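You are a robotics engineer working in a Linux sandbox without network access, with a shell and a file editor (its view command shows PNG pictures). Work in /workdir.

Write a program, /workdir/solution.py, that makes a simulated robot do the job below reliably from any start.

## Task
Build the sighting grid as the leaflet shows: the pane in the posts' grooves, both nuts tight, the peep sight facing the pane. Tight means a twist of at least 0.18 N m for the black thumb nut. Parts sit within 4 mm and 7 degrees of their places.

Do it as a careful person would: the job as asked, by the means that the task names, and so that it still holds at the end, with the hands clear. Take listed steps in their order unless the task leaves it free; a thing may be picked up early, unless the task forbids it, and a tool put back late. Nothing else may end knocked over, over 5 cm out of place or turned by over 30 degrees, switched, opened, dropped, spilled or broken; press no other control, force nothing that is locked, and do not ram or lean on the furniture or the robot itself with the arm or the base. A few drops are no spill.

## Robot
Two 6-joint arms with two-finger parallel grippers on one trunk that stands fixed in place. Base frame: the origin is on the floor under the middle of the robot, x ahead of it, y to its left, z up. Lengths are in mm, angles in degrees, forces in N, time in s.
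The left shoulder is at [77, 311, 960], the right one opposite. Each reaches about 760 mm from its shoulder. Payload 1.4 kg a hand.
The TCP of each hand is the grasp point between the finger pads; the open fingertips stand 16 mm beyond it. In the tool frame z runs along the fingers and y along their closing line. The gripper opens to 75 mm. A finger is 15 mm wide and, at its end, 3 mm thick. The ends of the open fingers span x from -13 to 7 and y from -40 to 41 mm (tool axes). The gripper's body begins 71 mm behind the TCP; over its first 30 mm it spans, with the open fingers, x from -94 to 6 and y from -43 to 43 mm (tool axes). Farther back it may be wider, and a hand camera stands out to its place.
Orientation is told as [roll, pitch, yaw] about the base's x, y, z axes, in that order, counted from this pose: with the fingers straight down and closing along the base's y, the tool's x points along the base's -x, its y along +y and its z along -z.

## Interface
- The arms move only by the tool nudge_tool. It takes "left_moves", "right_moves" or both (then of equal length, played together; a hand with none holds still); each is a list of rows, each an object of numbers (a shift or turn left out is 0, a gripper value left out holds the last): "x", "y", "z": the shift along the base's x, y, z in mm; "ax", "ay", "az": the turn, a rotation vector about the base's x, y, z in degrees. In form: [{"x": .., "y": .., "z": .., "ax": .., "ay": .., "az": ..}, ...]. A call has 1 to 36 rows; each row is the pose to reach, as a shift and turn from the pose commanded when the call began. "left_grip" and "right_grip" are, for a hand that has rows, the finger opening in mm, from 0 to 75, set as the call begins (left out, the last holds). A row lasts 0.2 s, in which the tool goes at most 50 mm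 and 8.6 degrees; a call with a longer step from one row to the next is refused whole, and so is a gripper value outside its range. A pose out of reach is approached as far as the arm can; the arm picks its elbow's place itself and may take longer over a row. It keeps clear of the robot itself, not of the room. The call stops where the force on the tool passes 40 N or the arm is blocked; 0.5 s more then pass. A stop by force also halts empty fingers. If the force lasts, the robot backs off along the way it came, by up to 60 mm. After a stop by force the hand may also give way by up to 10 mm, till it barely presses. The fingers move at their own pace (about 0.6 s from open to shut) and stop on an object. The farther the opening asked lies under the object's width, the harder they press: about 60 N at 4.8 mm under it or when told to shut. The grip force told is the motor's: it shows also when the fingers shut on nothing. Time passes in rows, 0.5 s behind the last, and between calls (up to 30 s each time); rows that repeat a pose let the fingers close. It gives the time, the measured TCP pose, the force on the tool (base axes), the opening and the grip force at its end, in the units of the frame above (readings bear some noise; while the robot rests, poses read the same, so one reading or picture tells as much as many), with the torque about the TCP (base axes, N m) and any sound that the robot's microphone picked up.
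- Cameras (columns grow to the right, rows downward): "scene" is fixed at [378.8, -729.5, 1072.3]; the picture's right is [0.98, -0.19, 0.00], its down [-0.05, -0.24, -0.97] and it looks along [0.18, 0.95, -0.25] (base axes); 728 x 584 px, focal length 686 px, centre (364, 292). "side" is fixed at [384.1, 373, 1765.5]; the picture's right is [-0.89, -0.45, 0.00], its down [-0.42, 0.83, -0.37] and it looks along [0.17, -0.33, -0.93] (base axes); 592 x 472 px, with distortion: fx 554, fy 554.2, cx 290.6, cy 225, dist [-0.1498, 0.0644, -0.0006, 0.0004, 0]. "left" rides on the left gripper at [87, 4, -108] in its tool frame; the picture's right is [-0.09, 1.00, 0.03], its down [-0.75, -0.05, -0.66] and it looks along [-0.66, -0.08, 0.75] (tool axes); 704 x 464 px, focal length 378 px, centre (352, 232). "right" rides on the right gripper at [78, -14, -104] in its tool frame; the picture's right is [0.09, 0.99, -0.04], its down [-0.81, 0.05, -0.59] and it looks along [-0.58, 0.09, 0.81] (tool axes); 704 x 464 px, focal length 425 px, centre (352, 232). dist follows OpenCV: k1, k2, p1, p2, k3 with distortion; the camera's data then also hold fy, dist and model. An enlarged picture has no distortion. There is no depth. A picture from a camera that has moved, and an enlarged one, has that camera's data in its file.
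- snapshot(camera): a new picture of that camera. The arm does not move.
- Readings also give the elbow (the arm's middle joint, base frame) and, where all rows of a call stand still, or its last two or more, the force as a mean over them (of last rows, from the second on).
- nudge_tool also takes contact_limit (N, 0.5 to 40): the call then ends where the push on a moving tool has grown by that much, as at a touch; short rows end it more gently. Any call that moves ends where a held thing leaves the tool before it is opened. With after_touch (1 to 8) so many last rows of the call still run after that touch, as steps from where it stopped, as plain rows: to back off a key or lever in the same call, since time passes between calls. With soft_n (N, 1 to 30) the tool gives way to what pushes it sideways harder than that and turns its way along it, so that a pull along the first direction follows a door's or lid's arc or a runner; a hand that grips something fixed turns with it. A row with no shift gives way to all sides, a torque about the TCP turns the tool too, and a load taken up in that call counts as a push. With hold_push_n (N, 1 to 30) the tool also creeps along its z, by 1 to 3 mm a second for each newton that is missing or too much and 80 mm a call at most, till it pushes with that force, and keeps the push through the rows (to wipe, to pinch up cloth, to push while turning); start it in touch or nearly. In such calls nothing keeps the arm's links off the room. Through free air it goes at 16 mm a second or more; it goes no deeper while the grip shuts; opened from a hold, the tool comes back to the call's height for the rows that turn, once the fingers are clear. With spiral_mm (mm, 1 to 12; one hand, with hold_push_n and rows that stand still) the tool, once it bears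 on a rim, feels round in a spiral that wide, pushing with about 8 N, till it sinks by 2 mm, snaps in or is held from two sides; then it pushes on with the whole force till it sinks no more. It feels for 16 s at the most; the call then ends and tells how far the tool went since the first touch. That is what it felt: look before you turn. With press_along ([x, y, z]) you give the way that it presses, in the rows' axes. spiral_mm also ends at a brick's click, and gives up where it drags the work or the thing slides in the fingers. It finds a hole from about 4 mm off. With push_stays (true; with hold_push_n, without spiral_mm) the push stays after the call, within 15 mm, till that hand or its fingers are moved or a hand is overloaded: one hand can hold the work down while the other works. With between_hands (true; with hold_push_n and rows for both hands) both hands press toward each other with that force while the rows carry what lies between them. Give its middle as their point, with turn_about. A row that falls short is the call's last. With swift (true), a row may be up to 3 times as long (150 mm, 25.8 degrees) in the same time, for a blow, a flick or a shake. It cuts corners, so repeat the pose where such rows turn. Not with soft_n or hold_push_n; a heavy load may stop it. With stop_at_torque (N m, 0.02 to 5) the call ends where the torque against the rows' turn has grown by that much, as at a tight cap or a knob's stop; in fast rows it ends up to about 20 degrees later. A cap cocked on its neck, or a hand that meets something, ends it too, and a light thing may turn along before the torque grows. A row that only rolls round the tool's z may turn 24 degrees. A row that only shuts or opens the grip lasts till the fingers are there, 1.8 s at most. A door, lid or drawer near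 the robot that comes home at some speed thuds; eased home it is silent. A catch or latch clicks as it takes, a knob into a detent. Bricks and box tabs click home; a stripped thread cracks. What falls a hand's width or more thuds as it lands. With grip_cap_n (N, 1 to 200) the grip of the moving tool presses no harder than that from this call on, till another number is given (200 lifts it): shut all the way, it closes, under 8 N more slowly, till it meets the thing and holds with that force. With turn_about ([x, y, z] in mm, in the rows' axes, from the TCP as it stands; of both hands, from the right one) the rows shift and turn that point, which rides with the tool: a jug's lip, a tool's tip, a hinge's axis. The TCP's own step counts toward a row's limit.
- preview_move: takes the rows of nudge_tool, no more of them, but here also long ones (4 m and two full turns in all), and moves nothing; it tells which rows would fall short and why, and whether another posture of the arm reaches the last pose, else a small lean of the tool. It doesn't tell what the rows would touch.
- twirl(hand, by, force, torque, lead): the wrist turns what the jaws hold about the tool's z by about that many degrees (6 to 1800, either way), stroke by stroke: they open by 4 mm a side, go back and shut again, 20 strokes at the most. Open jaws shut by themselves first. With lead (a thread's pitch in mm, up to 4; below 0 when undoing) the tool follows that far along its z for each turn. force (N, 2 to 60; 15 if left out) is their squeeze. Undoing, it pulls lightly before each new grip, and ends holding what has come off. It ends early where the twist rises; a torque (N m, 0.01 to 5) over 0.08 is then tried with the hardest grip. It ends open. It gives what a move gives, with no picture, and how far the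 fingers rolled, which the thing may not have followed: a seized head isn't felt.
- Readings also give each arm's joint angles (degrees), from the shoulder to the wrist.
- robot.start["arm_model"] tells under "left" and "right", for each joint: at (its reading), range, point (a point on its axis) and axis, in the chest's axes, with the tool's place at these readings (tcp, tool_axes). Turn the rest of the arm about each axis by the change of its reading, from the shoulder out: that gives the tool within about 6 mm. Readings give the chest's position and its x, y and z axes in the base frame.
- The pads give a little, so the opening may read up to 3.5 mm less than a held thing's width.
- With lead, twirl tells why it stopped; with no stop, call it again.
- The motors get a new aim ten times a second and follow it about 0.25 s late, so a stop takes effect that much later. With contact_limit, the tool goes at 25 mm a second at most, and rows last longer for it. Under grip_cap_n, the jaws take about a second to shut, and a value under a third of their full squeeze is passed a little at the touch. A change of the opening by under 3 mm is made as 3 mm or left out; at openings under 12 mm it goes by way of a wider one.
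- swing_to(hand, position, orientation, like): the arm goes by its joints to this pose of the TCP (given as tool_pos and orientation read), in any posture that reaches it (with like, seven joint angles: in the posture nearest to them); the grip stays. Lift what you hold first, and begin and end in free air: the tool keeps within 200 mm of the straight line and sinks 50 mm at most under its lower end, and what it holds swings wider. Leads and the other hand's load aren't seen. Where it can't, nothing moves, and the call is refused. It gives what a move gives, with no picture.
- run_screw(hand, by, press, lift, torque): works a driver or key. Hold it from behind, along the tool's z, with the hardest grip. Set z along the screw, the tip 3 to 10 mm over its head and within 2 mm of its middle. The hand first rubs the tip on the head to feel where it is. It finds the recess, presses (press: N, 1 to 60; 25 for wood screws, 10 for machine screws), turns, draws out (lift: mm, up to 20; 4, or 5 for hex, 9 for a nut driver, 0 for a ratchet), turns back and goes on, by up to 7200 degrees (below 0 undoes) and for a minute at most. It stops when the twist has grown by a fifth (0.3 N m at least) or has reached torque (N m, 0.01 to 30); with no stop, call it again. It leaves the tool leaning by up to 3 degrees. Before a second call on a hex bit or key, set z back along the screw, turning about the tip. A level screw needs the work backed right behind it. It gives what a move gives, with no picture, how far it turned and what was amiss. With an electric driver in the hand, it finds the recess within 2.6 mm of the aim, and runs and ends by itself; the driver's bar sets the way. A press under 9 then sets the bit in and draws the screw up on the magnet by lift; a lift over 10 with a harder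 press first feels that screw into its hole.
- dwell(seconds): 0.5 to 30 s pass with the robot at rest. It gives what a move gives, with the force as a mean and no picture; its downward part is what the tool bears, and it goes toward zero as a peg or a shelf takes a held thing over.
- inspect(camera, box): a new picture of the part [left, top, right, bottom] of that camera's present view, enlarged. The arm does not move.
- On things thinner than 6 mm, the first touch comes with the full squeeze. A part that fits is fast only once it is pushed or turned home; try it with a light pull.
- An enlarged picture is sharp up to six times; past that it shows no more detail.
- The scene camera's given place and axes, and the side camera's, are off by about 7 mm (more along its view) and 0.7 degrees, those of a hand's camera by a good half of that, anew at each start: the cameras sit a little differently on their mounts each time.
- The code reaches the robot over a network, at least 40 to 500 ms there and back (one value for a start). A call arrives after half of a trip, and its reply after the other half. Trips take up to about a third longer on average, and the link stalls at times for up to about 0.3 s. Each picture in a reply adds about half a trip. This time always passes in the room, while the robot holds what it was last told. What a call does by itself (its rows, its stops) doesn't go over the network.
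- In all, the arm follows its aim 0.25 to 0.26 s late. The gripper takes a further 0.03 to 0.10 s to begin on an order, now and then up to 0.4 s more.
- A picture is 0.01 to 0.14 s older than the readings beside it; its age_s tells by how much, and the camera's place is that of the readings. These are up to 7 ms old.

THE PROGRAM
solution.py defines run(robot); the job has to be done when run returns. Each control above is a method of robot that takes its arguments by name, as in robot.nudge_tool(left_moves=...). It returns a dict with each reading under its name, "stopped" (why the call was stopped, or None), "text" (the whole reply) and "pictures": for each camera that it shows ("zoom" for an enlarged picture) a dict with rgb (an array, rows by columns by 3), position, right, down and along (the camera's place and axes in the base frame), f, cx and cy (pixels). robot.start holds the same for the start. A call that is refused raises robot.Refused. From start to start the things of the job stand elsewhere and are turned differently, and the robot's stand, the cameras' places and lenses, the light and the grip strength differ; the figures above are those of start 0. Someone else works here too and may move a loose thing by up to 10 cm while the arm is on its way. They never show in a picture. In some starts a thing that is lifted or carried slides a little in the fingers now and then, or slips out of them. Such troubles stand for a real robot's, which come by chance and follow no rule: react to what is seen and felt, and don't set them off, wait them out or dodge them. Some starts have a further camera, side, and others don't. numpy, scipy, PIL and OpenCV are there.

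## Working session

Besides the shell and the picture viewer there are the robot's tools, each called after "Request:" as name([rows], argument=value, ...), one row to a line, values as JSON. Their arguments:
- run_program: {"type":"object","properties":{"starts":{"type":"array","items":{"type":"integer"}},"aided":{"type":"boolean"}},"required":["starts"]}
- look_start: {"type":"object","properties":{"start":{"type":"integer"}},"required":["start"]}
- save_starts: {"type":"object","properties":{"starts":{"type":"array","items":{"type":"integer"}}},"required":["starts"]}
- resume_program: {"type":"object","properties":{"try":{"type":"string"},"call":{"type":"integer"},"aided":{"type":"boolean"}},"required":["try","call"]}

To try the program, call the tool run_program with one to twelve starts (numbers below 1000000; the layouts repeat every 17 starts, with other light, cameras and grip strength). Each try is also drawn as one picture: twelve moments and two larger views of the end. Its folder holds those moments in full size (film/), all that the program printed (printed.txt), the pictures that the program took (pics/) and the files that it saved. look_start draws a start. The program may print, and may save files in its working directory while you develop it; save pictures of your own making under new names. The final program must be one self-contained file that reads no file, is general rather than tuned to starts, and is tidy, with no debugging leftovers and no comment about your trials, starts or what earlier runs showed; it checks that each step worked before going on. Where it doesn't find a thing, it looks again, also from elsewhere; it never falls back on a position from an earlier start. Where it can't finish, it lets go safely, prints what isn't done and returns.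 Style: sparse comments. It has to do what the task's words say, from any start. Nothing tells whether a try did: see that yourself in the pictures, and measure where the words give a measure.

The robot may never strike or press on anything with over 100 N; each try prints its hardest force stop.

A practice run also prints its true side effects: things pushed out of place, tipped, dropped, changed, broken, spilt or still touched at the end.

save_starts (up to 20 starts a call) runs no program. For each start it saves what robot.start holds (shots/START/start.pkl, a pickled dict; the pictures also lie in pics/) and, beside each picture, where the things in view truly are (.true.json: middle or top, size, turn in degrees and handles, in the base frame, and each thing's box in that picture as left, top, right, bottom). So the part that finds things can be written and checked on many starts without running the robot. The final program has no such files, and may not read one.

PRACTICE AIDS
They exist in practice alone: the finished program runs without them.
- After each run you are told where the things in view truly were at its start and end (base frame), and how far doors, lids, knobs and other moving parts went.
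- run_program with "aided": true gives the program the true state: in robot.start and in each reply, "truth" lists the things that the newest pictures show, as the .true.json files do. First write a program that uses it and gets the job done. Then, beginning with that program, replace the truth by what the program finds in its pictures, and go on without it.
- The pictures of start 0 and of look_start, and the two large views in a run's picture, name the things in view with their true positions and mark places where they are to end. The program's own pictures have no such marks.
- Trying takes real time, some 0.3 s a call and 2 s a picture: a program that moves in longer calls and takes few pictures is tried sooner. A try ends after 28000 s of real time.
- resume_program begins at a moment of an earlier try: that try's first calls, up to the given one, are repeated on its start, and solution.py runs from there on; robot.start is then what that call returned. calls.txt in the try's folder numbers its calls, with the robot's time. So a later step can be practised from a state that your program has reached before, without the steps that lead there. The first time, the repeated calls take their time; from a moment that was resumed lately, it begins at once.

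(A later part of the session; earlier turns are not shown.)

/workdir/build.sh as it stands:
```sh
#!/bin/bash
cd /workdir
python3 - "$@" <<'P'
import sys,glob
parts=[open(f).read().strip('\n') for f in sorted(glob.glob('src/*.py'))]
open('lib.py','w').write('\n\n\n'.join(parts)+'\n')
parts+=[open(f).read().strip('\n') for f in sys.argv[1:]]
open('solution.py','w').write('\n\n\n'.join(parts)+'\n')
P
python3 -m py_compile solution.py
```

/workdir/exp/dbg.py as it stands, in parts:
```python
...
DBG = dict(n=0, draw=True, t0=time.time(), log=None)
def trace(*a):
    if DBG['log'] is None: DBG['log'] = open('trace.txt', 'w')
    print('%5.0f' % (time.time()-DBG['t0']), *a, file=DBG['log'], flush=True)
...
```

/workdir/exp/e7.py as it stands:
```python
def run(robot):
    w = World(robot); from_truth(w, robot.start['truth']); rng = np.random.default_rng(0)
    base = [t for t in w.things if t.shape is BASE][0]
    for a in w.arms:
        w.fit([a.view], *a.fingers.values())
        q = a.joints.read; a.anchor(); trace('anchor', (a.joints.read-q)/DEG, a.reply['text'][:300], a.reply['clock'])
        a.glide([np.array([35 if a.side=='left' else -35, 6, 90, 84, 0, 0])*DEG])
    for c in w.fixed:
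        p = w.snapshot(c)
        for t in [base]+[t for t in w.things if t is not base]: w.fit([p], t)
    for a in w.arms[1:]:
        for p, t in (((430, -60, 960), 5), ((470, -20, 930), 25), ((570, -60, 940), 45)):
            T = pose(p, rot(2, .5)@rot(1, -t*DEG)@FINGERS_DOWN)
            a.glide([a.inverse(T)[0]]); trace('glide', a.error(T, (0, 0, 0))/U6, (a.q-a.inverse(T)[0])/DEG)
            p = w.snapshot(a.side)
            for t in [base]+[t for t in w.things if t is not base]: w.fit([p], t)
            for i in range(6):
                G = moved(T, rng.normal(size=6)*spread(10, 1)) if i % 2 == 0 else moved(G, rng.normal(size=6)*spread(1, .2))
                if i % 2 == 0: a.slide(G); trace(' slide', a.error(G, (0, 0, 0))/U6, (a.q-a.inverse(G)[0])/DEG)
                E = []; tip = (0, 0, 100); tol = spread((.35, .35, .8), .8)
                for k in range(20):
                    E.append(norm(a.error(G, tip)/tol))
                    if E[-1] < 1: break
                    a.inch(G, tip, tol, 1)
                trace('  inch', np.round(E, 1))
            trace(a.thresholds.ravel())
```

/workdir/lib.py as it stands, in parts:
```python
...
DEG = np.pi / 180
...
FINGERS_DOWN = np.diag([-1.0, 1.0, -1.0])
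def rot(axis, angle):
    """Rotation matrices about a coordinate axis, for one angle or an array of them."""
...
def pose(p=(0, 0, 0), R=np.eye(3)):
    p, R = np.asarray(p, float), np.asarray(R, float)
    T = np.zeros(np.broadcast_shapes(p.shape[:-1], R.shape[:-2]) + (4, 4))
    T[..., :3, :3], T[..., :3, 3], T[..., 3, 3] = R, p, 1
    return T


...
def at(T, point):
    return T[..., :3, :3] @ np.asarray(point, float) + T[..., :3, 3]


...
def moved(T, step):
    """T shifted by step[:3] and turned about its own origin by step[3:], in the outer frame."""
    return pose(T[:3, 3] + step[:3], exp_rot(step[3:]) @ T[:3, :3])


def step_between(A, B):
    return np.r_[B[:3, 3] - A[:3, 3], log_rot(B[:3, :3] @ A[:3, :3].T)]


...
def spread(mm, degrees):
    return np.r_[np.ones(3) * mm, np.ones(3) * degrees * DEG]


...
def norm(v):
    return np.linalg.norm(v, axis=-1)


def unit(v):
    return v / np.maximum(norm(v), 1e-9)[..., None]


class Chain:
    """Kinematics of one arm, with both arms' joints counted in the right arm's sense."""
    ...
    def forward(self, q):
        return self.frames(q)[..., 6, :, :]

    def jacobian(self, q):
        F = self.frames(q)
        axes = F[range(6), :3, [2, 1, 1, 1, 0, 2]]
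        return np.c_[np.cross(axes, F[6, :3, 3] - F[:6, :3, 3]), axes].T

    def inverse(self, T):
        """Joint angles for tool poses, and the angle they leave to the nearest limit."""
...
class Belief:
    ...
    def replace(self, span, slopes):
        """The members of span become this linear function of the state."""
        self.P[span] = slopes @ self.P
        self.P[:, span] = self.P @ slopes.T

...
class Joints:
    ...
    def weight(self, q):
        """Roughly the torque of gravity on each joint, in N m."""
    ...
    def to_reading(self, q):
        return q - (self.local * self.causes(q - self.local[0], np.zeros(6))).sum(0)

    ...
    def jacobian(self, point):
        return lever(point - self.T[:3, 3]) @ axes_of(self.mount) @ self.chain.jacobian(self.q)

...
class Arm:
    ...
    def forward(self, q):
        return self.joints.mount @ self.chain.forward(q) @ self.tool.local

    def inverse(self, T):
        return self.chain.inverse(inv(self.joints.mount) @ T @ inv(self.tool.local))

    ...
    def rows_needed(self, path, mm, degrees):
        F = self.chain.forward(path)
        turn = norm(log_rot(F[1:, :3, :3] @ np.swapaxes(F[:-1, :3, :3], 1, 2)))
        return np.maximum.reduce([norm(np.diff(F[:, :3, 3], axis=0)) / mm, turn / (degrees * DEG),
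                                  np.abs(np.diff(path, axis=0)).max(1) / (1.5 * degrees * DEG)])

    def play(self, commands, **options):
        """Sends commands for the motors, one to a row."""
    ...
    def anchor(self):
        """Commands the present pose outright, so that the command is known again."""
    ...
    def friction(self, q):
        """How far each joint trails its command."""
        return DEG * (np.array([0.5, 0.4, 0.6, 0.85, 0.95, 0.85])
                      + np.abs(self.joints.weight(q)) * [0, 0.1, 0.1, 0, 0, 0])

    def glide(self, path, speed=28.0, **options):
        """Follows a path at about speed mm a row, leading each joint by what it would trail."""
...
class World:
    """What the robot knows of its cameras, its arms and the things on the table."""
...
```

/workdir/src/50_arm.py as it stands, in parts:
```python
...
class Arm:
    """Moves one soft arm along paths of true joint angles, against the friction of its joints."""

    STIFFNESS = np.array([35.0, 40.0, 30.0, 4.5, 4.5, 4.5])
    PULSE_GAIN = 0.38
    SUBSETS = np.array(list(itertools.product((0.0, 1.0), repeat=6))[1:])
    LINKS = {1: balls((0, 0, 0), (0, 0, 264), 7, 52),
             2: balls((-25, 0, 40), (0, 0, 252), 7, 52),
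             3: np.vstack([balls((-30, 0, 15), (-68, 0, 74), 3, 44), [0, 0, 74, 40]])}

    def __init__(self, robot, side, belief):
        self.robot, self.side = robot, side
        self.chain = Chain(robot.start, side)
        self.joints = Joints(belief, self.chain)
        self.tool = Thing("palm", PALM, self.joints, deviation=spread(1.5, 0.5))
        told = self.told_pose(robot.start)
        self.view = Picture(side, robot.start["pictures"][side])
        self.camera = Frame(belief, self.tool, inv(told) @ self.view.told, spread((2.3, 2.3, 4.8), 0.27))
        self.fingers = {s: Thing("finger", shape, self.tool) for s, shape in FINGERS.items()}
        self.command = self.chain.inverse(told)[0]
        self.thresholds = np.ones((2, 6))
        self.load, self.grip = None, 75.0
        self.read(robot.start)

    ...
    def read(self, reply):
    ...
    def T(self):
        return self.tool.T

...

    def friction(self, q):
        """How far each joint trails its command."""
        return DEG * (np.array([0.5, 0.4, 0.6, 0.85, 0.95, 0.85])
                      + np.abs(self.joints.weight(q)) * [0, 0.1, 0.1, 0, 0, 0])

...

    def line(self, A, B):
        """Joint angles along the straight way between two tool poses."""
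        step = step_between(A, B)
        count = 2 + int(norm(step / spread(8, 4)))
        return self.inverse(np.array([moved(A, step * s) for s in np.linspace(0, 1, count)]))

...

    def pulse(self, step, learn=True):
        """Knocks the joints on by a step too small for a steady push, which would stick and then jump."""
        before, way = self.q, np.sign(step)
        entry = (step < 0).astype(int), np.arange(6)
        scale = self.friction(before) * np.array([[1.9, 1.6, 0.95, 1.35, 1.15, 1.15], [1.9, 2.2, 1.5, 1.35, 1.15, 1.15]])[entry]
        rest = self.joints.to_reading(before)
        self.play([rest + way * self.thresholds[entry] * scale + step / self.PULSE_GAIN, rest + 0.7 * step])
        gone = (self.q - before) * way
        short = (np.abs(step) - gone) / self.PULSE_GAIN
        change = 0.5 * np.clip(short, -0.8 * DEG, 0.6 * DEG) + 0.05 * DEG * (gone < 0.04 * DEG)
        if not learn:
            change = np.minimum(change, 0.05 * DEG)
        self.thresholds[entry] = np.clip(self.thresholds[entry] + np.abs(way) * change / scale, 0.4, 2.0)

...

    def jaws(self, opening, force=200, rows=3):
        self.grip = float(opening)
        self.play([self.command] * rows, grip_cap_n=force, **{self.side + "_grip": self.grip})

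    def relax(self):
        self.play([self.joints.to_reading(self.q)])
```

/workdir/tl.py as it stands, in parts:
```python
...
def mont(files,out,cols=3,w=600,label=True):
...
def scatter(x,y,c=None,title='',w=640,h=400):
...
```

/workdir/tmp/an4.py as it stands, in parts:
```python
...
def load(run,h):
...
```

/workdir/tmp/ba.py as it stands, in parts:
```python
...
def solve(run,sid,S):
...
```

Request:
run_program(starts=[13])

```text
start 13: the program ran to its end; ended at 276 s after 250 calls; force stops 0; side effects: none; picture: runs/017_start13/film.png
truly, at the start (base frame, mm): grid frame base middle [480.0, 27.0, 757.0], turned -92.0 degrees; grooved post middle [375.0, 255.0, 828.0], turned -179.0 degrees; grooved post middle [437.0, 253.0, 828.0], turned -173.0 degrees; grid pane middle [560.0, -140.0, 804.0], turned 4.0 degrees; top rail middle [296.0, -158.0, 753.0], turned 86.0 degrees; sight stem middle [483.0, 191.0, 772.0], turned 160.0 degrees; peep sight middle [288.0, 121.0, 768.0], turned -64.0 degrees; black thumb nut middle [294.0, 206.0, 754.0], turned -142.0 degrees; black thumb nut middle [595.0, 30.0, 754.0], turned 95.0 degrees; thick thumb middle [351.0, 429.0, 774.0], turned -148.0 degrees; brass column middle [467.0, -284.0, 823.0], turned -135.0 degrees; wrist stand middle [485.0, 558.0, 777.0], turned -46.0 degrees; prism arm middle [362.0, -313.0, 760.0], turned -26.0 degrees; column holder middle [467.0, -284.0, 760.0], turned -135.0 degrees; pane holder middle [560.0, -138.0, 758.0], turned -86.0 degrees; long finger joint middle [425.0, 756.0, 781.0], turned -96.0 degrees
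truly, at the end (base frame, mm): grid frame base middle [480.0, 27.0, 757.0], turned -92.0 degrees; grooved post middle [375.0, 255.0, 828.0], turned -179.0 degrees; grooved post middle [437.0, 253.0, 828.0], turned -173.0 degrees; grid pane middle [560.0, -140.0, 804.0], turned 4.0 degrees; top rail middle [296.0, -158.0, 753.0], turned 86.0 degrees; sight stem middle [483.0, 191.0, 772.0], turned 160.0 degrees; peep sight middle [288.0, 121.0, 768.0], turned -64.0 degrees; black thumb nut middle [294.0, 206.0, 754.0], turned -142.0 degrees; black thumb nut middle [595.0, 30.0, 754.0], turned 95.0 degrees; pane holder middle [560.0, -138.0, 758.0], turned -86.0 degrees; thick thumb middle [351.0, 429.0, 774.0], turned -148.0 degrees; brass column middle [467.0, -284.0, 823.0], turned -135.0 degrees; column holder middle [467.0, -284.0, 760.0], turned -135.0 degrees; wrist stand middle [485.0, 558.0, 777.0], turned -46.0 degrees; prism arm middle [362.0, -313.0, 760.0], turned -26.0 degrees; leaflet middle [760.0, 81.0, 879.0], turned -93.0 degrees
```

```bash
cd /workdir && cat > tmp/p3.py <<'E'
from lib import *; from tl import *
np.set_printoptions(precision=2,suppress=True,linewidth=200,floatmode='fixed',sign=' ')
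s,LL=pickle.load(open('runs/017_start13/data.pkl','rb')); ch=Chain(s,'right'); ims=[]
for L in (LL[:len(LL)//2],LL[len(LL)//2:]):
    J=ch.jacobian(L[0][4]); u=J[:3]@[0,-.5,1,-.5,0,0]; print(L[0][4]/DEG,norm(u)*DEG); u=unit(u)
    F=[l[5]['right_ft_force']@-u for l in L]; tag=[l[0] for l in L]
    ims.append(scatter(range(len(L)),F,tag,'radial force',1400,330))
    ims.append(scatter(range(len(L)),[(l[4]-L[0][4])[2]/DEG for l in L],tag,'J3',1400,150))
cv2.imwrite('tmp/a.png',np.vstack(ims))
E
python3 - < tmp/p3.py
```

```text
[ 33.74  41.68  54.00  67.60   1.46   4.37] 1.5536251102130523
[ 35.23  10.20 117.90  -3.90   5.61   3.71] 3.554965276472977
```

View /workdir/tmp/a.png

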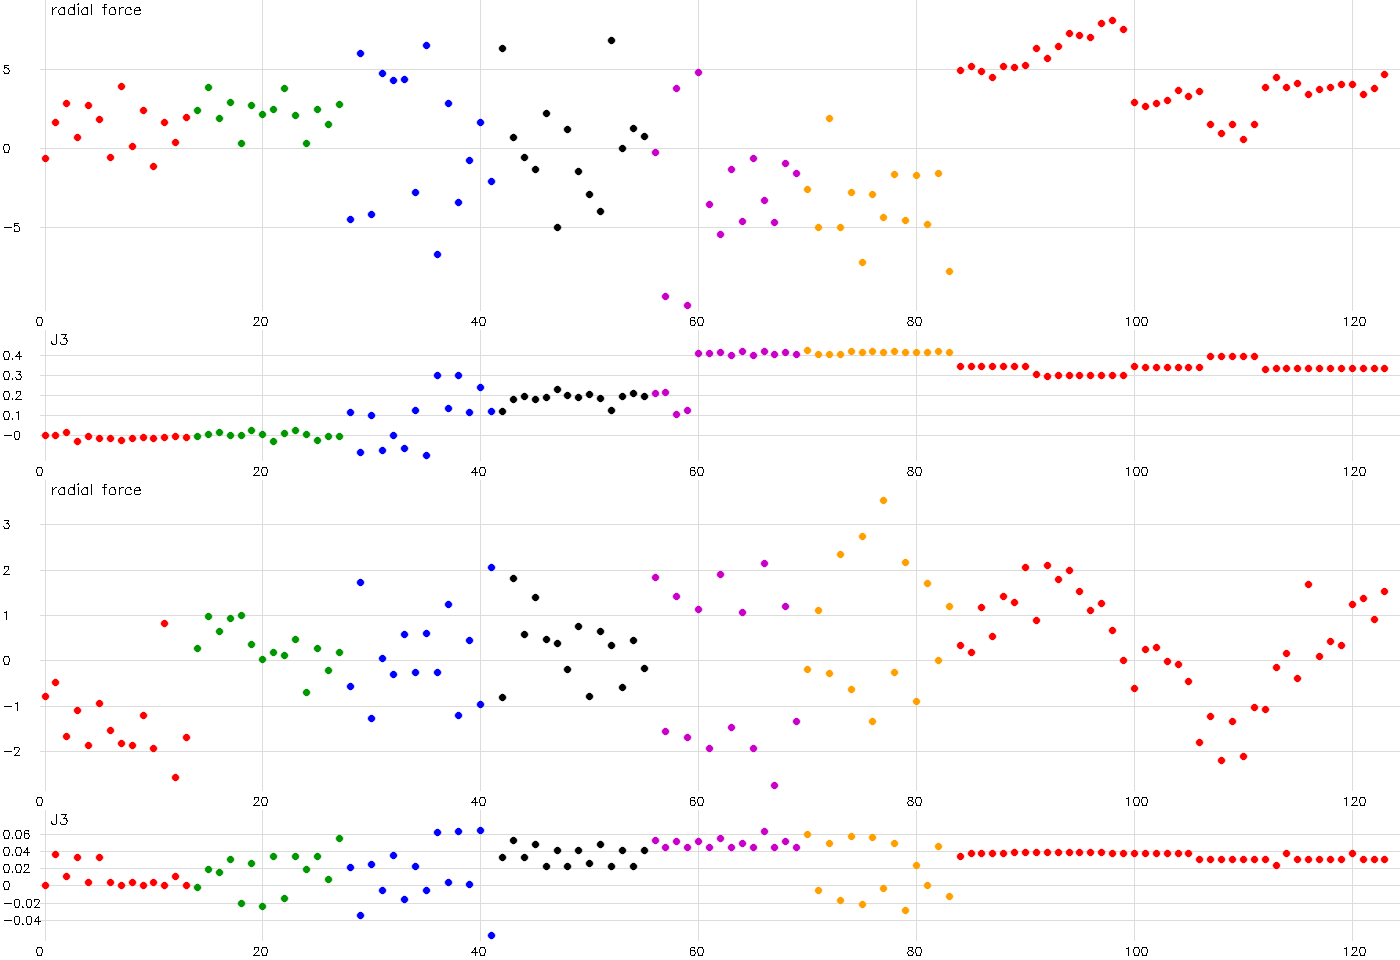

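```bash
cd /workdir
cat > exp/e8.py <<'E'
def run(robot):
    w = World(robot); rng = np.random.default_rng(0); L = []; G = []
    for a in w.arms:
      sg = 1 if a.side == 'left' else -1
      for p, t in (((430, 70, 950), 45), ((550, 70, 940), 55)):
        q0 = a.chain.inverse(pose(np.array(p)*[1, sg, 1], rot(2, -sg*.3)@rot(1, -t*DEG)@FINGERS_DOWN))[0]
        a.glide([q0])
        for i in range(40):
            r = a.joints.to_reading(a.q); q = a.q; s = np.sign(q0-r+rng.normal(size=6)*DEG*1.5)
            thr = np.where(s > 0, [1, 1.75, 1.2, 1.35, 1.3, 1.15], [1, 2.3, 1.8, 1.35, 1.3, 1.15])*DEG
            thr[1:3] *= a.friction(q)[1:3]/DEG
            A = s*(thr+rng.uniform(-.3, 1.2, 6)*DEG)*(rng.random(6) < [.8, .6, .6, .8, .8, .8])
            if a.rows_needed(np.array([r, r+A]), 44, 8)[0] > 1: continue
            a.play([r+A, r]); L.append((a.side, t, A, a.q-q, a.joints.weight(q)))
        for i in range(10):
            q = a.q; g = a.inverse(moved(a.forward(q0), rng.normal(size=6)*spread((8, 8, 15), 2)))[0]
            a.glide([g], 12); G.append((a.side, t, g-q, a.q-g, a.friction(g), a.joints.weight(g)))
      a.glide([np.array([sg*35, 6, 90, 84, 0, 0])*DEG])
    pickle.dump((L, G), open('data.pkl', 'wb'))
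E
./build.sh exp/dbg.py exp/e8.py
```

```text
(no output)
```

Request:
run_program(starts=[13,1], aided=true)

```text
start 13: the program ran to its end; ended at 292 s after 189 calls; force stops 0; side effects: none; picture: runs/018_start13/film.png
truly, at the start (base frame, mm): grid frame base middle [480.0, 27.0, 757.0], turned -92.0 degrees; grooved post middle [375.0, 255.0, 828.0], turned -179.0 degrees; grooved post middle [437.0, 253.0, 828.0], turned -173.0 degrees; grid pane middle [560.0, -140.0, 804.0], turned 4.0 degrees; top rail middle [296.0, -158.0, 753.0], turned 86.0 degrees; sight stem middle [483.0, 191.0, 772.0], turned 160.0 degrees; peep sight middle [288.0, 121.0, 768.0], turned -64.0 degrees; black thumb nut middle [294.0, 206.0, 754.0], turned -142.0 degrees; black thumb nut middle [595.0, 30.0, 754.0], turned 95.0 degrees; thick thumb middle [351.0, 429.0, 774.0], turned -148.0 degrees; brass column middle [467.0, -284.0, 823.0], turned -135.0 degrees; wrist stand middle [485.0, 558.0, 777.0], turned -46.0 degrees; prism arm middle [362.0, -313.0, 760.0], turned -26.0 degrees; column holder middle [467.0, -284.0, 760.0], turned -135.0 degrees; pane holder middle [560.0, -138.0, 758.0], turned -86.0 degrees; long finger joint middle [425.0, 756.0, 781.0], turned -96.0 degrees
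truly, at the end (base frame, mm): grid frame base middle [480.0, 27.0, 757.0], turned -92.0 degrees; grooved post middle [375.0, 255.0, 828.0], turned -179.0 degrees; grooved post middle [437.0, 253.0, 828.0], turned -173.0 degrees; grid pane middle [560.0, -140.0, 804.0], turned 4.0 degrees; top rail middle [296.0, -158.0, 753.0], turned 86.0 degrees; sight stem middle [483.0, 191.0, 772.0], turned 160.0 degrees; peep sight middle [288.0, 121.0, 768.0], turned -64.0 degrees; black thumb nut middle [294.0, 206.0, 754.0], turned -142.0 degrees; black thumb nut middle [595.0, 30.0, 754.0], turned 95.0 degrees; thick thumb middle [351.0, 429.0, 774.0], turned -148.0 degrees; prism arm middle [362.0, -313.0, 760.0], turned -26.0 degrees; brass column middle [467.0, -284.0, 823.0], turned -135.0 degrees; lucida board middle [462.0, -528.0, 774.0], turned -90.0 degrees; wrist stand middle [485.0, 558.0, 777.0], turned -46.0 degrees; column holder middle [467.0, -284.0, 760.0], turned -135.0 degrees; post holder middle [437.0, 253.0, 756.0], turned -92.0 degrees

start 1: the program ran to its end; ended at 245 s after 186 calls; force stops 0; side effects: none; picture: runs/018_start1/film.png
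truly, at the start (base frame, mm): grid frame base middle [432.0, 0.0, 746.0], turned -97.0 degrees; grooved post middle [365.0, 156.0, 818.0], turned 165.0 degrees; grooved post middle [427.0, 152.0, 818.0], turned 9.0 degrees; grid pane middle [448.0, -192.0, 793.0], turned -16.0 degrees; top rail middle [263.0, -72.0, 743.0], turned -90.0 degrees; sight stem middle [257.0, 134.0, 762.0], turned 79.0 degrees; peep sight middle [230.0, 59.0, 757.0], turned -57.0 degrees; black thumb nut middle [342.0, -300.0, 743.0], turned 54.0 degrees; black thumb nut middle [228.0, -233.0, 743.0], turned -17.0 degrees; post holder middle [427.0, 152.0, 746.0], turned -93.0 degrees; pane holder middle [448.0, -190.0, 747.0], turned -106.0 degrees; wooden palm middle [454.0, 304.0, 783.0], turned -126.0 degrees; thick thumb middle [280.0, 362.0, 763.0], turned -73.0 degrees; brass column middle [451.0, -377.0, 812.0], turned -85.0 degrees; prism arm middle [257.0, -380.0, 750.0], turned -130.0 degrees; column holder middle [451.0, -377.0, 749.0], turned -85.0 degrees
truly, at the end (base frame, mm): grid frame base middle [432.0, 0.0, 746.0], turned -97.0 degrees; grooved post middle [365.0, 156.0, 818.0], turned 165.0 degrees; grooved post middle [427.0, 152.0, 818.0], turned 9.0 degrees; grid pane middle [448.0, -192.0, 793.0], turned -16.0 degrees; top rail middle [263.0, -72.0, 743.0], turned -90.0 degrees; sight stem middle [257.0, 134.0, 762.0], turned 79.0 degrees; peep sight middle [230.0, 59.0, 757.0], turned -57.0 degrees; black thumb nut middle [342.0, -300.0, 743.0], turned 54.0 degrees; black thumb nut middle [228.0, -233.0, 743.0], turned -17.0 degrees; thick thumb middle [280.0, 362.0, 763.0], turned -73.0 degrees; prism arm middle [257.0, -380.0, 750.0], turned -130.0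 degrees; wrist stand middle [328.0, 510.0, 766.0], turned -78.0 degrees; brass column middle [451.0, -377.0, 812.0], turned -85.0 degrees; column holder middle [451.0, -377.0, 749.0], turned -85.0 degrees; lucida board middle [406.0, -591.0, 763.0], turned -96.0 degrees; long fingertip middle [387.0, 643.0, 772.0], turned -111.0 degrees
```

```bash
cd /workdir && cat > tmp/p4.py <<'E'
from lib import *; from tl import *
np.set_printoptions(precision=2,suppress=True,linewidth=200,floatmode='fixed',sign=' ')
L=[];G=[]
for k,s in enumerate((13,1)):
    l,g=pickle.load(open(f'runs/018_start{s}/data.pkl','rb')); L+=[(2*k+(x[0]=='left'),)+x[1:] for x in l]; G+=[(2*k+(x[0]=='left'),)+x[1:] for x in g]
print(L[0][4],L[-1][4])
ims=[]
for j in range(6):
    A=np.array([l[2][j] for l in L])/DEG
    ims.append(scatter(A,[l[3][j]/DEG for l in L],[l[0] for l in L],'pulse J%d'%(j+1),480,330))
for j in range(6):
    ims.append(scatter([g[2][j]/DEG for g in G],[g[3][j]/DEG for g in G],[g[0] for g in G],'slide err J%d ff %.2f..%.2f'%(j+1,G[0][4][j]/DEG,G[-1][4][j]/DEG),480,330))
mont(ims,'tmp/a.png',3,480)
E
python3 - < tmp/p4.py
```

```text
[ 0.00  7.39  6.09  1.25  0.09  0.00] [ 0.00 10.02  5.97  1.36 -0.05  0.00]
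```

View /workdir/tmp/a.png

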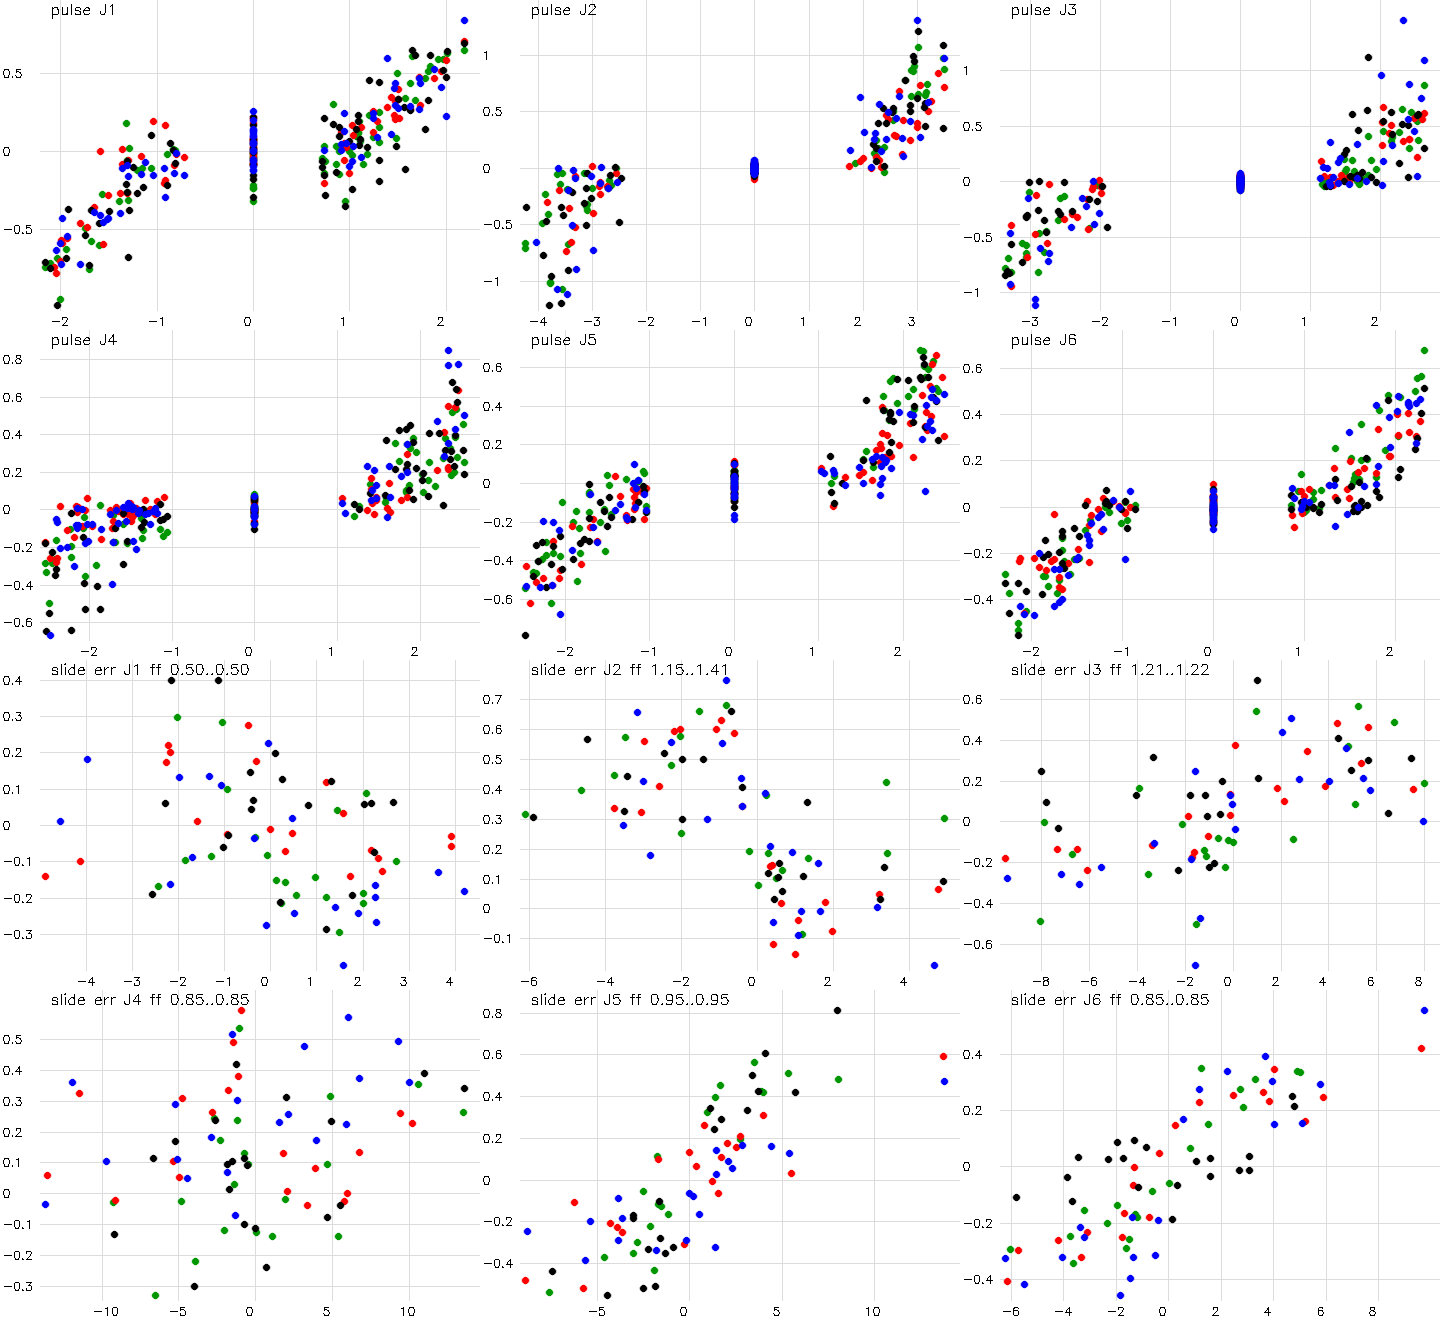

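```bash
cd /workdir && cat > tmp/p5.py <<'E'
from lib import *; from tl import *
np.set_printoptions(precision=2,suppress=True,linewidth=200,floatmode='fixed',sign=' ')
s,L=pickle.load(open('runs/016_start13/data.pkl','rb')); ims=[]
M=[l for l in L if l[0]==1]
for j in(0,4,5): ims.append(scatter([(l[3][-1]-l[4])[j]/DEG for l in M],[l[4][j]/DEG for l in M],None,'J%d read vs lag'%(j+1),480,330))
s,L=pickle.load(open('runs/017_start13/data.pkl','rb'))
print(np.array([[(l[3][-1]-L[0][4])[0],(l[4]-L[0][4])[0]] for l in L[10:36]]).T/DEG)
L=[]
for k,s in enumerate((13,1)):
    l,g=pickle.load(open(f'runs/018_start{s}/data.pkl','rb')); L+=l
A=np.array([l[2] for l in L])/DEG; S=np.array([l[3] for l in L])/DEG
for j in (0,4):
    m=np.flatnonzero(A[1:,j]==0)+1
    ims.append(scatter(S[m-1,j],S[m,j],None,'J%d unpulsed step vs previous step'%(j+1),480,330))
m=A[:,1]!=0
ims.append(scatter(A[m,1],S[m,1],np.sign(A[m,2])+1,'J2 by J3 pulse sign (r -, g 0, b +)',480,330))
m=A[:,3]!=0
ims.append(scatter(A[m,3],S[m,3],(A[m,2]!=0)|(A[m,1]!=0),'J4 (red: alone)',480,330))
m=A[:,2]!=0
ims.append(scatter(A[m,2],S[m,2],np.sign(A[m,1])+1,'J3 by J2 sign',480,330))
mont(ims,'tmp/a.png',3,480)
E
python3 - < tmp/p5.py; cat exp/e4.py tmp/an5.py
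```

```text
[[-0.06 -0.06 -0.06 -0.06  0.14 -0.26  0.14 -0.26  0.14 -0.26  0.14 -0.26  0.14 -0.26  0.14 -0.26  0.14 -0.26 -0.06 -0.06 -0.06 -0.06 -0.06 -0.06 -0.06 -0.06]
 [-0.01 -0.07 -0.01 -0.07  0.13 -0.07  0.12 -0.11  0.12 -0.09  0.15 -0.08  0.13 -0.08  0.12 -0.09  0.14 -0.09 -0.02  0.07 -0.02 -0.09  0.06 -0.05 -0.06  0.02]]
def run(robot):
    a = Raw(robot, 'right'); out = []
    q0 = a.ch.inverse(pose((430, -60, 930), rot(2, .5)@rot(1, -15*DEG)@DOWN))[0]
    a.goto(q0); a.play([q0]*4)
    sweep = [3, 3, 2.5, 2, 1.6, 1.3, 1, .7, .4, 0, -.4, -.8, -.8, -.4, 0, .3, .6, .9, 1.2, 1.5, 1.8, 1.8]
    for j in range(6):
        last = None
        for s in sweep:
            q = q0.copy(); q[j] += s*DEG*(.6 if j == 0 else 1.2 if j < 3 else 1)
            a.play([q]*(12 if s == last else 2)); last = s
            out.append((j, q, a.q, a.log[-1][1], robot.snapshot(camera='right')['pictures']['right']))
        q0 = a.q.copy(); a.play([q0]*2)
    pickle.dump(dict(start=robot.start, out=out), open('data.pkl', 'wb'))
from lib import *; from tl import *
np.set_printoptions(precision=2,suppress=True,linewidth=250,floatmode='fixed')
D=pickle.load(open(sorted(glob.glob('runs/*_start13/data.pkl'))[-1],'rb')); ch=Chain(D['start'],'right')
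for j in range(6):
    L=[o for o in D['out'] if o[0]==j]; p0=Picture('right',L[1][4]); q0=L[1][2]; M=inv(ch.forward(q0))@p0.told
    g0=cv2.cvtColor(p0.rgb,cv2.COLOR_RGB2GRAY); m=np.zeros_like(g0); m[30:140,30:-30]=1
    u=cv2.goodFeaturesToTrack(g0,60,.02,8,mask=m)
    d=np.c_[(u[:,0]-p0.centre)/p0.f,np.ones(len(u))]@p0.told[:3,:3].T; X=p0.told[:3,3]+d*((760-p0.told[2,3])/d[:,2])[:,None]
    q=q0.copy(); q[j]-=DEG; fl=u[:,0]-p0.project(apply(inv(ch.forward(q)@M),X))
    R=[]
    for _,qc,qm,r,pic in L:
        v,st,_=cv2.calcOpticalFlowPyrLK(g0,cv2.cvtColor(pic['rgb'],cv2.COLOR_RGB2GRAY),u,None)
        t=np.median((((v-u)[:,0]*fl).sum(1)/(fl*fl).sum(1))[st[:,0]>0])
        qp=ch.inverse(Picture('r',pic).told@inv(M))[0]
        R.append([(qc-q0)[j]/DEG,(qm-q0)[j]/DEG,(qp-q0)[j]/DEG,t])
    R=np.array(R); print('J',j+1); print(' cmd ',R[:,0]); print(' read',R[:,2]); print(' true',R[:,3])
```

View /workdir/tmp/a.png

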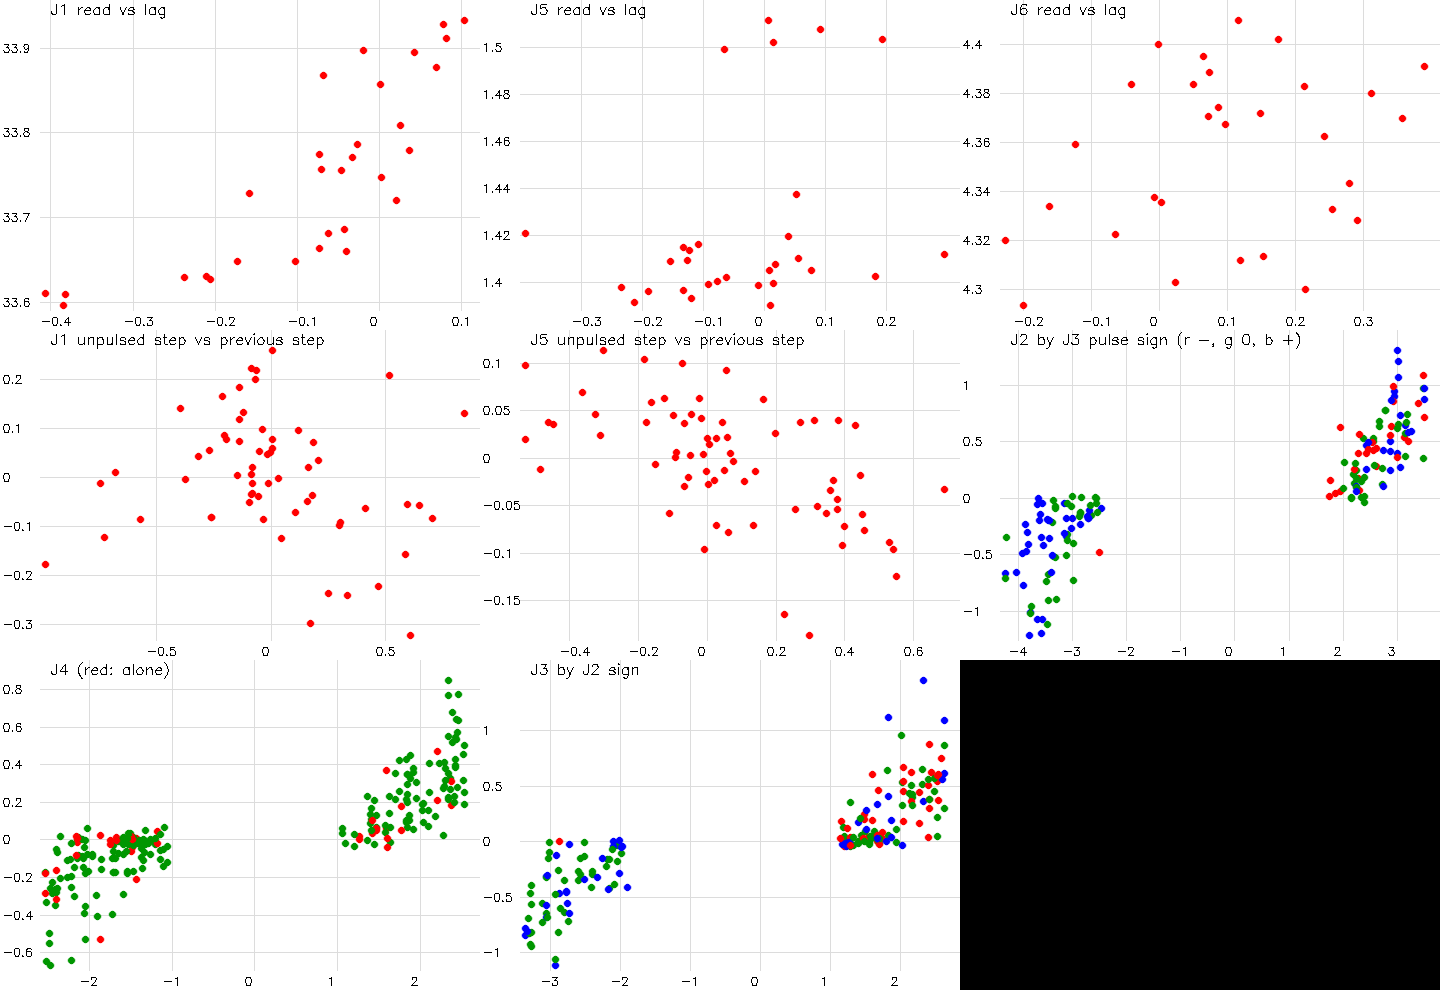

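```bash
cd /workdir && cat > tmp/p6.py <<'E'
from lib import *; from tl import *
from scipy.optimize import least_squares
np.set_printoptions(precision=2,suppress=True,linewidth=200,floatmode='fixed',sign=' ')
L=[];grp=[]
for k,s in enumerate((13,1)):
    l,g=pickle.load(open(f'runs/018_start{s}/data.pkl','rb')); L+=l; grp+=[4*k+2*(x[0]=='left')+(x[1]==55) for x in l]
A=np.array([l[2] for l in L])/DEG; S=np.array([l[3] for l in L])/DEG; grp=np.array(grp); R=np.full(A.shape,np.nan)
for j in range(6):
    a=abs(A[:,j]); sg=np.sign(A[:,j]); m=a>0
    f=lambda x:x[0]*np.logaddexp(0,(a-x[1]-x[2]*sg-x[3:11][grp]-x[11:19][grp]*sg)/.15)*.15
    x=least_squares(lambda x:np.r_[(f(x)-S[:,j]*sg)[m],x[3:]*.2],np.r_[.4,1.3,np.zeros(17)]).x
    ok=m&(f(x)>.15); R[ok,j]=(S[:,j]*sg-f(x))[ok]; print(j+1,x[:3],x[3:11],x[11:],np.nanstd(R[:,j]).round(3))
print(np.ma.corrcoef(np.ma.masked_invalid(R).T).data)
print(np.ma.corrcoef(np.ma.masked_invalid(R*np.sign(A)).T).data)
E
python3 - < tmp/p6.py; sed -i 's#sorted(glob.glob(.runs/\*_start13/data.pkl.))\[-1\]#"runs/010_start13/data.pkl"#' tmp/an5.py; python3 - < tmp/an5.py
```

```text
1 [ 0.66  1.05  0.06] [ 0.03  0.03 -0.00 -0.06 -0.07  0.10 -0.05  0.03] [-0.05 -0.07  0.00 -0.03 -0.05  0.07  0.10  0.04] 0.14
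2 [ 0.71  2.48 -0.41] [-0.19  0.38 -0.30  0.30 -0.33  0.24 -0.32  0.22] [ 0.14 -0.01  0.06 -0.20  0.21 -0.21  0.05 -0.04] 0.192
3 [ 0.50  1.61 -0.27] [ 0.12  0.02  0.04  0.07 -0.31 -0.13  0.19  0.01] [-0.13  0.17  0.04  0.09 -0.07  0.21 -0.04 -0.27] 0.244
4 [ 0.32  1.36 -0.21] [ 0.32  0.17 -0.04  0.16 -0.15 -0.05 -0.27 -0.14] [-0.15 -0.15  0.06  0.11  0.02 -0.34  0.18  0.28] 0.153
5 [ 0.42  1.22  0.03] [ 0.10 -0.08 -0.01 -0.17  0.04  0.24  0.03 -0.15] [ 0.15  0.06 -0.20 -0.16  0.20  0.06 -0.00 -0.11] 0.114
6 [ 0.45  1.26  0.08] [ 0.04  0.03 -0.14 -0.10 -0.11 -0.08  0.11  0.27] [-0.08  0.02 -0.07 -0.11  0.01  0.06  0.05  0.11] 0.093
[[ 1.00  0.09 -0.09 -0.17  0.10  0.15]
 [ 0.09  1.00 -0.11 -0.07  0.25 -0.03]
 [-0.09 -0.11  1.00 -0.14  0.13 -0.17]
 [-0.17 -0.07 -0.14  1.00 -0.03 -0.09]
 [ 0.10  0.25  0.13 -0.03  1.00 -0.09]
 [ 0.15 -0.03 -0.17 -0.09 -0.09  1.00]]
[[ 1.00  0.20 -0.12 -0.16  0.47  0.48]
 [ 0.20  1.00 -0.60  0.18 -0.16 -0.22]
 [-0.12 -0.60  1.00 -0.48 -0.10 -0.10]
 [-0.16  0.18 -0.48  1.00 -0.08  0.22]
 [ 0.47 -0.16 -0.10 -0.08  1.00  0.36]
 [ 0.48 -0.22 -0.10  0.22  0.36  1.00]]
J 1
 cmd  [ 0.34  0.34  0.04 -0.26 -0.50 -0.68 -0.86 -1.04 -1.22 -1.46 -1.70 -1.94 -1.94 -1.70 -1.46 -1.28 -1.10 -0.92 -0.74 -0.56 -0.38 -0.38]
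 read [-0.00  0.00 -0.03 -0.20 -0.33 -0.37 -0.39 -0.51 -0.75 -1.00 -1.24 -1.44 -1.44 -1.43 -1.36 -1.26 -1.11 -1.08 -1.05 -0.93 -0.76 -0.76]
 true [ 0.00  0.00  0.02  0.02  0.02  0.03  0.03 -0.08 -0.31 -0.57 -0.82 -1.05 -1.05 -1.04 -1.04 -1.06 -1.05 -1.05 -1.05 -0.90 -0.73 -0.74]
J 2
 cmd  [ 1.12  1.12  0.52 -0.08 -0.56 -0.92 -1.28 -1.64 -2.00 -2.48 -2.96 -3.44 -3.44 -2.96 -2.48 -2.12 -1.76 -1.40 -1.04 -0.68 -0.32 -0.32]
 read [-0.00 -0.00 -0.03 -0.05 -0.06 -0.06 -0.08 -0.11 -0.14 -0.47 -1.19 -1.77 -1.77 -1.75 -1.74 -1.65 -1.64 -1.63 -1.62 -1.63 -1.62 -1.62]
 true [ 0.00  0.00  0.01  0.00  0.00  0.00 -0.00 -0.00 -0.01 -0.33 -1.05 -1.60 -1.60 -1.60 -1.60 -1.61 -1.60 -1.61 -1.61 -1.60 -1.60 -1.60]
J 3
 cmd  [ 0.75  0.75  0.15 -0.45 -0.93 -1.29 -1.65 -2.01 -2.37 -2.85 -3.33 -3.81 -3.81 -3.33 -2.85 -2.49 -2.13 -1.77 -1.41 -1.05 -0.69 -0.69]
 read [-0.00 -0.00  0.05  0.03 -0.01 -0.03 -0.80 -1.07 -1.56 -1.57 -2.19 -2.98 -2.98 -2.99 -2.99 -2.98 -2.92 -2.19 -2.02 -1.86 -1.08 -1.08]
 true [-0.00  0.00 -0.00 -0.01 -0.14 -0.14 -0.92 -1.11 -1.68 -1.67 -2.12 -3.11 -3.14 -3.14 -3.13 -3.11 -3.06 -2.28 -2.14 -2.04 -1.15 -1.13]
J 4
 cmd  [ 0.99  0.99  0.49 -0.01 -0.41 -0.71 -1.01 -1.31 -1.61 -2.01 -2.41 -2.81 -2.81 -2.41 -2.01 -1.71 -1.41 -1.11 -0.81 -0.51 -0.21 -0.21]
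 read [-0.00 -0.00  0.28  0.24  0.22  0.21  0.20 -0.16 -0.49 -0.82 -1.70 -1.72 -1.72 -1.76 -1.76 -1.74 -1.73 -1.72 -1.26 -1.25 -1.02 -1.02]
 true [-0.00  0.00  0.34  0.31  0.32  0.32  0.29 -0.08 -0.42 -0.65 -1.59 -1.59 -1.59 -1.65 -1.66 -1.65 -1.66 -1.66 -1.23 -1.23 -0.97 -0.97]
J 5
 cmd  [ 0.89  0.89  0.39 -0.11 -0.51 -0.81 -1.11 -1.41 -1.71 -2.11 -2.51 -2.91 -2.91 -2.51 -2.11 -1.81 -1.51 -1.21 -0.91 -0.61 -0.31 -0.31]
 read [-0.00 -0.00 -0.02 -0.11 -0.20 -0.22 -0.27 -0.58 -0.94 -1.24 -1.53 -1.86 -1.86 -1.89 -1.83 -1.74 -1.74 -1.62 -1.64 -1.36 -1.36 -1.36]
 true [-0.00  0.00 -0.00 -0.00 -0.00 -0.00 -0.00 -0.28 -0.66 -0.93 -1.22 -1.55 -1.54 -1.56 -1.56 -1.56 -1.56 -1.56 -1.56 -1.34 -1.32 -1.33]
J 6
 cmd  [ 0.82  0.82  0.32 -0.18 -0.58 -0.88 -1.18 -1.48 -1.78 -2.18 -2.58 -2.98 -2.98 -2.58 -2.18 -1.88 -1.58 -1.28 -0.98 -0.68 -0.38 -0.38]
 read [-0.00  0.00 -0.03 -0.08 -0.12 -0.16 -0.32 -0.47 -0.86 -1.30 -1.53 -1.91 -1.91 -1.91 -1.91 -1.85 -1.85 -1.82 -1.54 -1.31 -1.31 -1.31]
 true [-0.03  0.00  0.00  0.02 -0.04  0.02 -0.13 -0.36 -0.68 -1.15 -1.33 -1.77 -1.80 -1.78 -1.79 -1.79 -1.78 -1.77 -1.48 -1.25 -1.16 -1.22]
```

```bash
cd /workdir
python3 - <<'E'
s=open('src/50_arm.py').read()
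a=s.index('    def friction(self'); b=s.index('    def line(self')
s=s[:a]+'''    def band(self, q):
        """The middle and half the width of the band of commands that leave the joints at rest at q."""
        weight = self.joints.weight(q)
        middle = self.joints.to_reading(q) - DEG * weight * [0, 0.032, 0.02, 0.11, 0, 0]
        return middle, DEG * ([0.56, 0.25, 0.55, 0.82, 0.72, 0.7] + np.abs(weight) * [0, 0.135, 0.075, 0, 0, 0]) + self.drag

    def resting(self, q):
        return self.band(q)[0] + self.PRELOAD

    def glide(self, path, speed=28.0, **options):
        """Follows a path at about speed mm a row, leading each joint by what it would trail."""
        path = np.vstack([self.q, path])
        path = np.vstack([np.linspace(a, b, 2 + int(norm(b - a) / 0.1))[:-1] for a, b in zip(path, path[1:])] + [path[-1]])
        way = np.r_[0, np.cumsum(self.rows_needed(path, speed, min(6.5, speed / 2.5)) + 1e-9)]
        count = int(way[-1] + 2.5)
        pace = np.minimum(np.minimum(2 * np.arange(count) + 2, count - np.arange(count)), 4)
        marks = np.r_[0, np.cumsum(pace)] * way[-1] / pace.sum()
        path = np.stack([np.interp(marks, way, column) for column in path.T], 1)
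        commands, lead = [], np.zeros(6)
        for q, step in zip(path[1:], np.diff(path, axis=0)):
            middle, half = self.band(q)
            lead = np.clip(lead + step / (0.1 * DEG), -1, 1)
            commands.append(middle + lead * half + step * [0.1, 0.1, 0.1, 0.6, 0.5, 0.5])
        self.play(commands + [middle + lead * half] * 2 + [middle + self.PRELOAD], **options)
        self.bias *= 0.3

'''+s[b:]
a=s.index('    def pulse(self'); b=s.index('    def jaws(self')
s=s[:a]+'''    def pulse(self, step, free=True):
        """Knocks the joints on by a small step, and learns from how far they went if nothing touches."""
        before, way = self.q, np.sign(step)
        middle, half = self.band(before)
        peak = middle + self.bias + way * half + step / self.PULSE_GAIN
        rest = middle + self.PRELOAD + 0.6 * step
        self.play([np.where(way, self.command + (peak - self.command) / 0.6, rest), rest])
        gone = (self.q - before) * way
        miss = np.abs(way) * ((np.abs(step) - gone) / self.PULSE_GAIN + 0.08 * DEG * (gone < 0.05 * DEG))
        miss = np.clip(miss, -0.5 * DEG, (0.4 if free else 0.15) * DEG)
        self.bias = 0.88 * self.bias + 0.35 * way * miss
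        self.drag = np.clip(self.drag + 0.1 * free * miss, -0.3 * DEG, 0.6 * DEG)
        trace_pulse(self, step, gone * way)

    def error(self, goal, tip):
        """The step that the tool lacks to a goal, about a point of the tool."""
        return step_between(self.T @ pose(tip), goal @ pose(tip))

    def best_step(self, goal, tip, weights):
        """The step, of as few joints as will do, that is likely to leave the least error."""
        error = weights @ self.error(goal, tip)
        J = weights @ self.joints.jacobian(at(self.T, tip))
        effect = (J ** 2).sum(0)
        used = J * self.SUBSETS[:, None]
        steps = np.linalg.solve(np.swapaxes(used, 1, 2) @ used + np.diag(0.001 * effect), (error @ used)[..., None])[..., 0]
        scatter = (0.03 * steps) ** 2 + self.SUBSETS * (DEG * np.array([0.03, 0.04, 0.05, 0.02, 0.02, 0.02])) ** 2
        return steps[np.argmin(((steps @ J.T - error) ** 2).sum(1) + scatter @ effect)]

    def inch(self, goal, tip=(0, 0, 0), weights=np.diag(1 / spread(1.3, 1.8)), pulses=12, free=True):
        """Pulses until the weighted error at the tip is under 1."""
        for _ in range(pulses):
            if norm(weights @ self.error(goal, tip)) < 1:
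                return True
            step = self.best_step(goal, tip, weights)
            if np.abs(step).max() > 0.8 * DEG:
                self.glide([self.q + step], 12)
            else:
                self.pulse(0.85 * step, free)
        return norm(weights @ self.error(goal, tip)) < 1

'''+s[b:]
s=s.replace("    PULSE_GAIN = 0.38\n","    PULSE_GAIN = np.array([1.1, 1.2, 0.9, 0.6, 0.7, 0.75])\n    PRELOAD = np.array([0.36, 0, 0, 0, 0, 0]) * DEG\n")
s=s.replace("self.thresholds = np.ones((2, 6))","self.bias, self.drag = np.zeros(6), np.zeros(6)")
s=s.replace("self.play([self.joints.to_reading(self.q)])","self.play([self.resting(self.q)])")
open('src/50_arm.py','w').write(s)
s=open('exp/e7.py').read()
s=s.replace("((430, -60, 960), 5), ((470, -20, 930), 25), ((570, -60, 940), 45)","((430, -60, 960), 35), ((470, -20, 930), 25), ((570, -60, 940), 55)")
s=s.replace("tol = spread((.35, .35, .8), .8)","d = a.joints.jacobian(at(a.T, tip))[:3, 1]; S = np.eye(6); S[:2, 2] = -d[:2]/d[2]; tol = S/spread((.4, .4, 2.5), 1.8)[:, None]")
s=s.replace("tip = (0, 0, 100)","tip = -100*T[2, :3]").replace("a.error(G, tip)/tol","tol@a.error(G, tip)").replace("a.thresholds.ravel()","a.drag/DEG, a.bias/DEG")
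s=s.replace("q = a.joints.read; a.anchor(); trace('anchor', (a.joints.read-q)/DEG, a.reply['text'][:300], a.reply['clock'])","pass")
open('exp/e7.py','w').write(s+"    pickle.dump(DBG['pulses'], open('data.pkl', 'wb'))\n")
open('exp/dbg.py','a').write("DBG['pulses'] = []\ndef trace_pulse(arm, step, gone): DBG['pulses'].append((step, gone))\n")
E
./build.sh exp/dbg.py exp/e7.py
```

```text
(no output)
```

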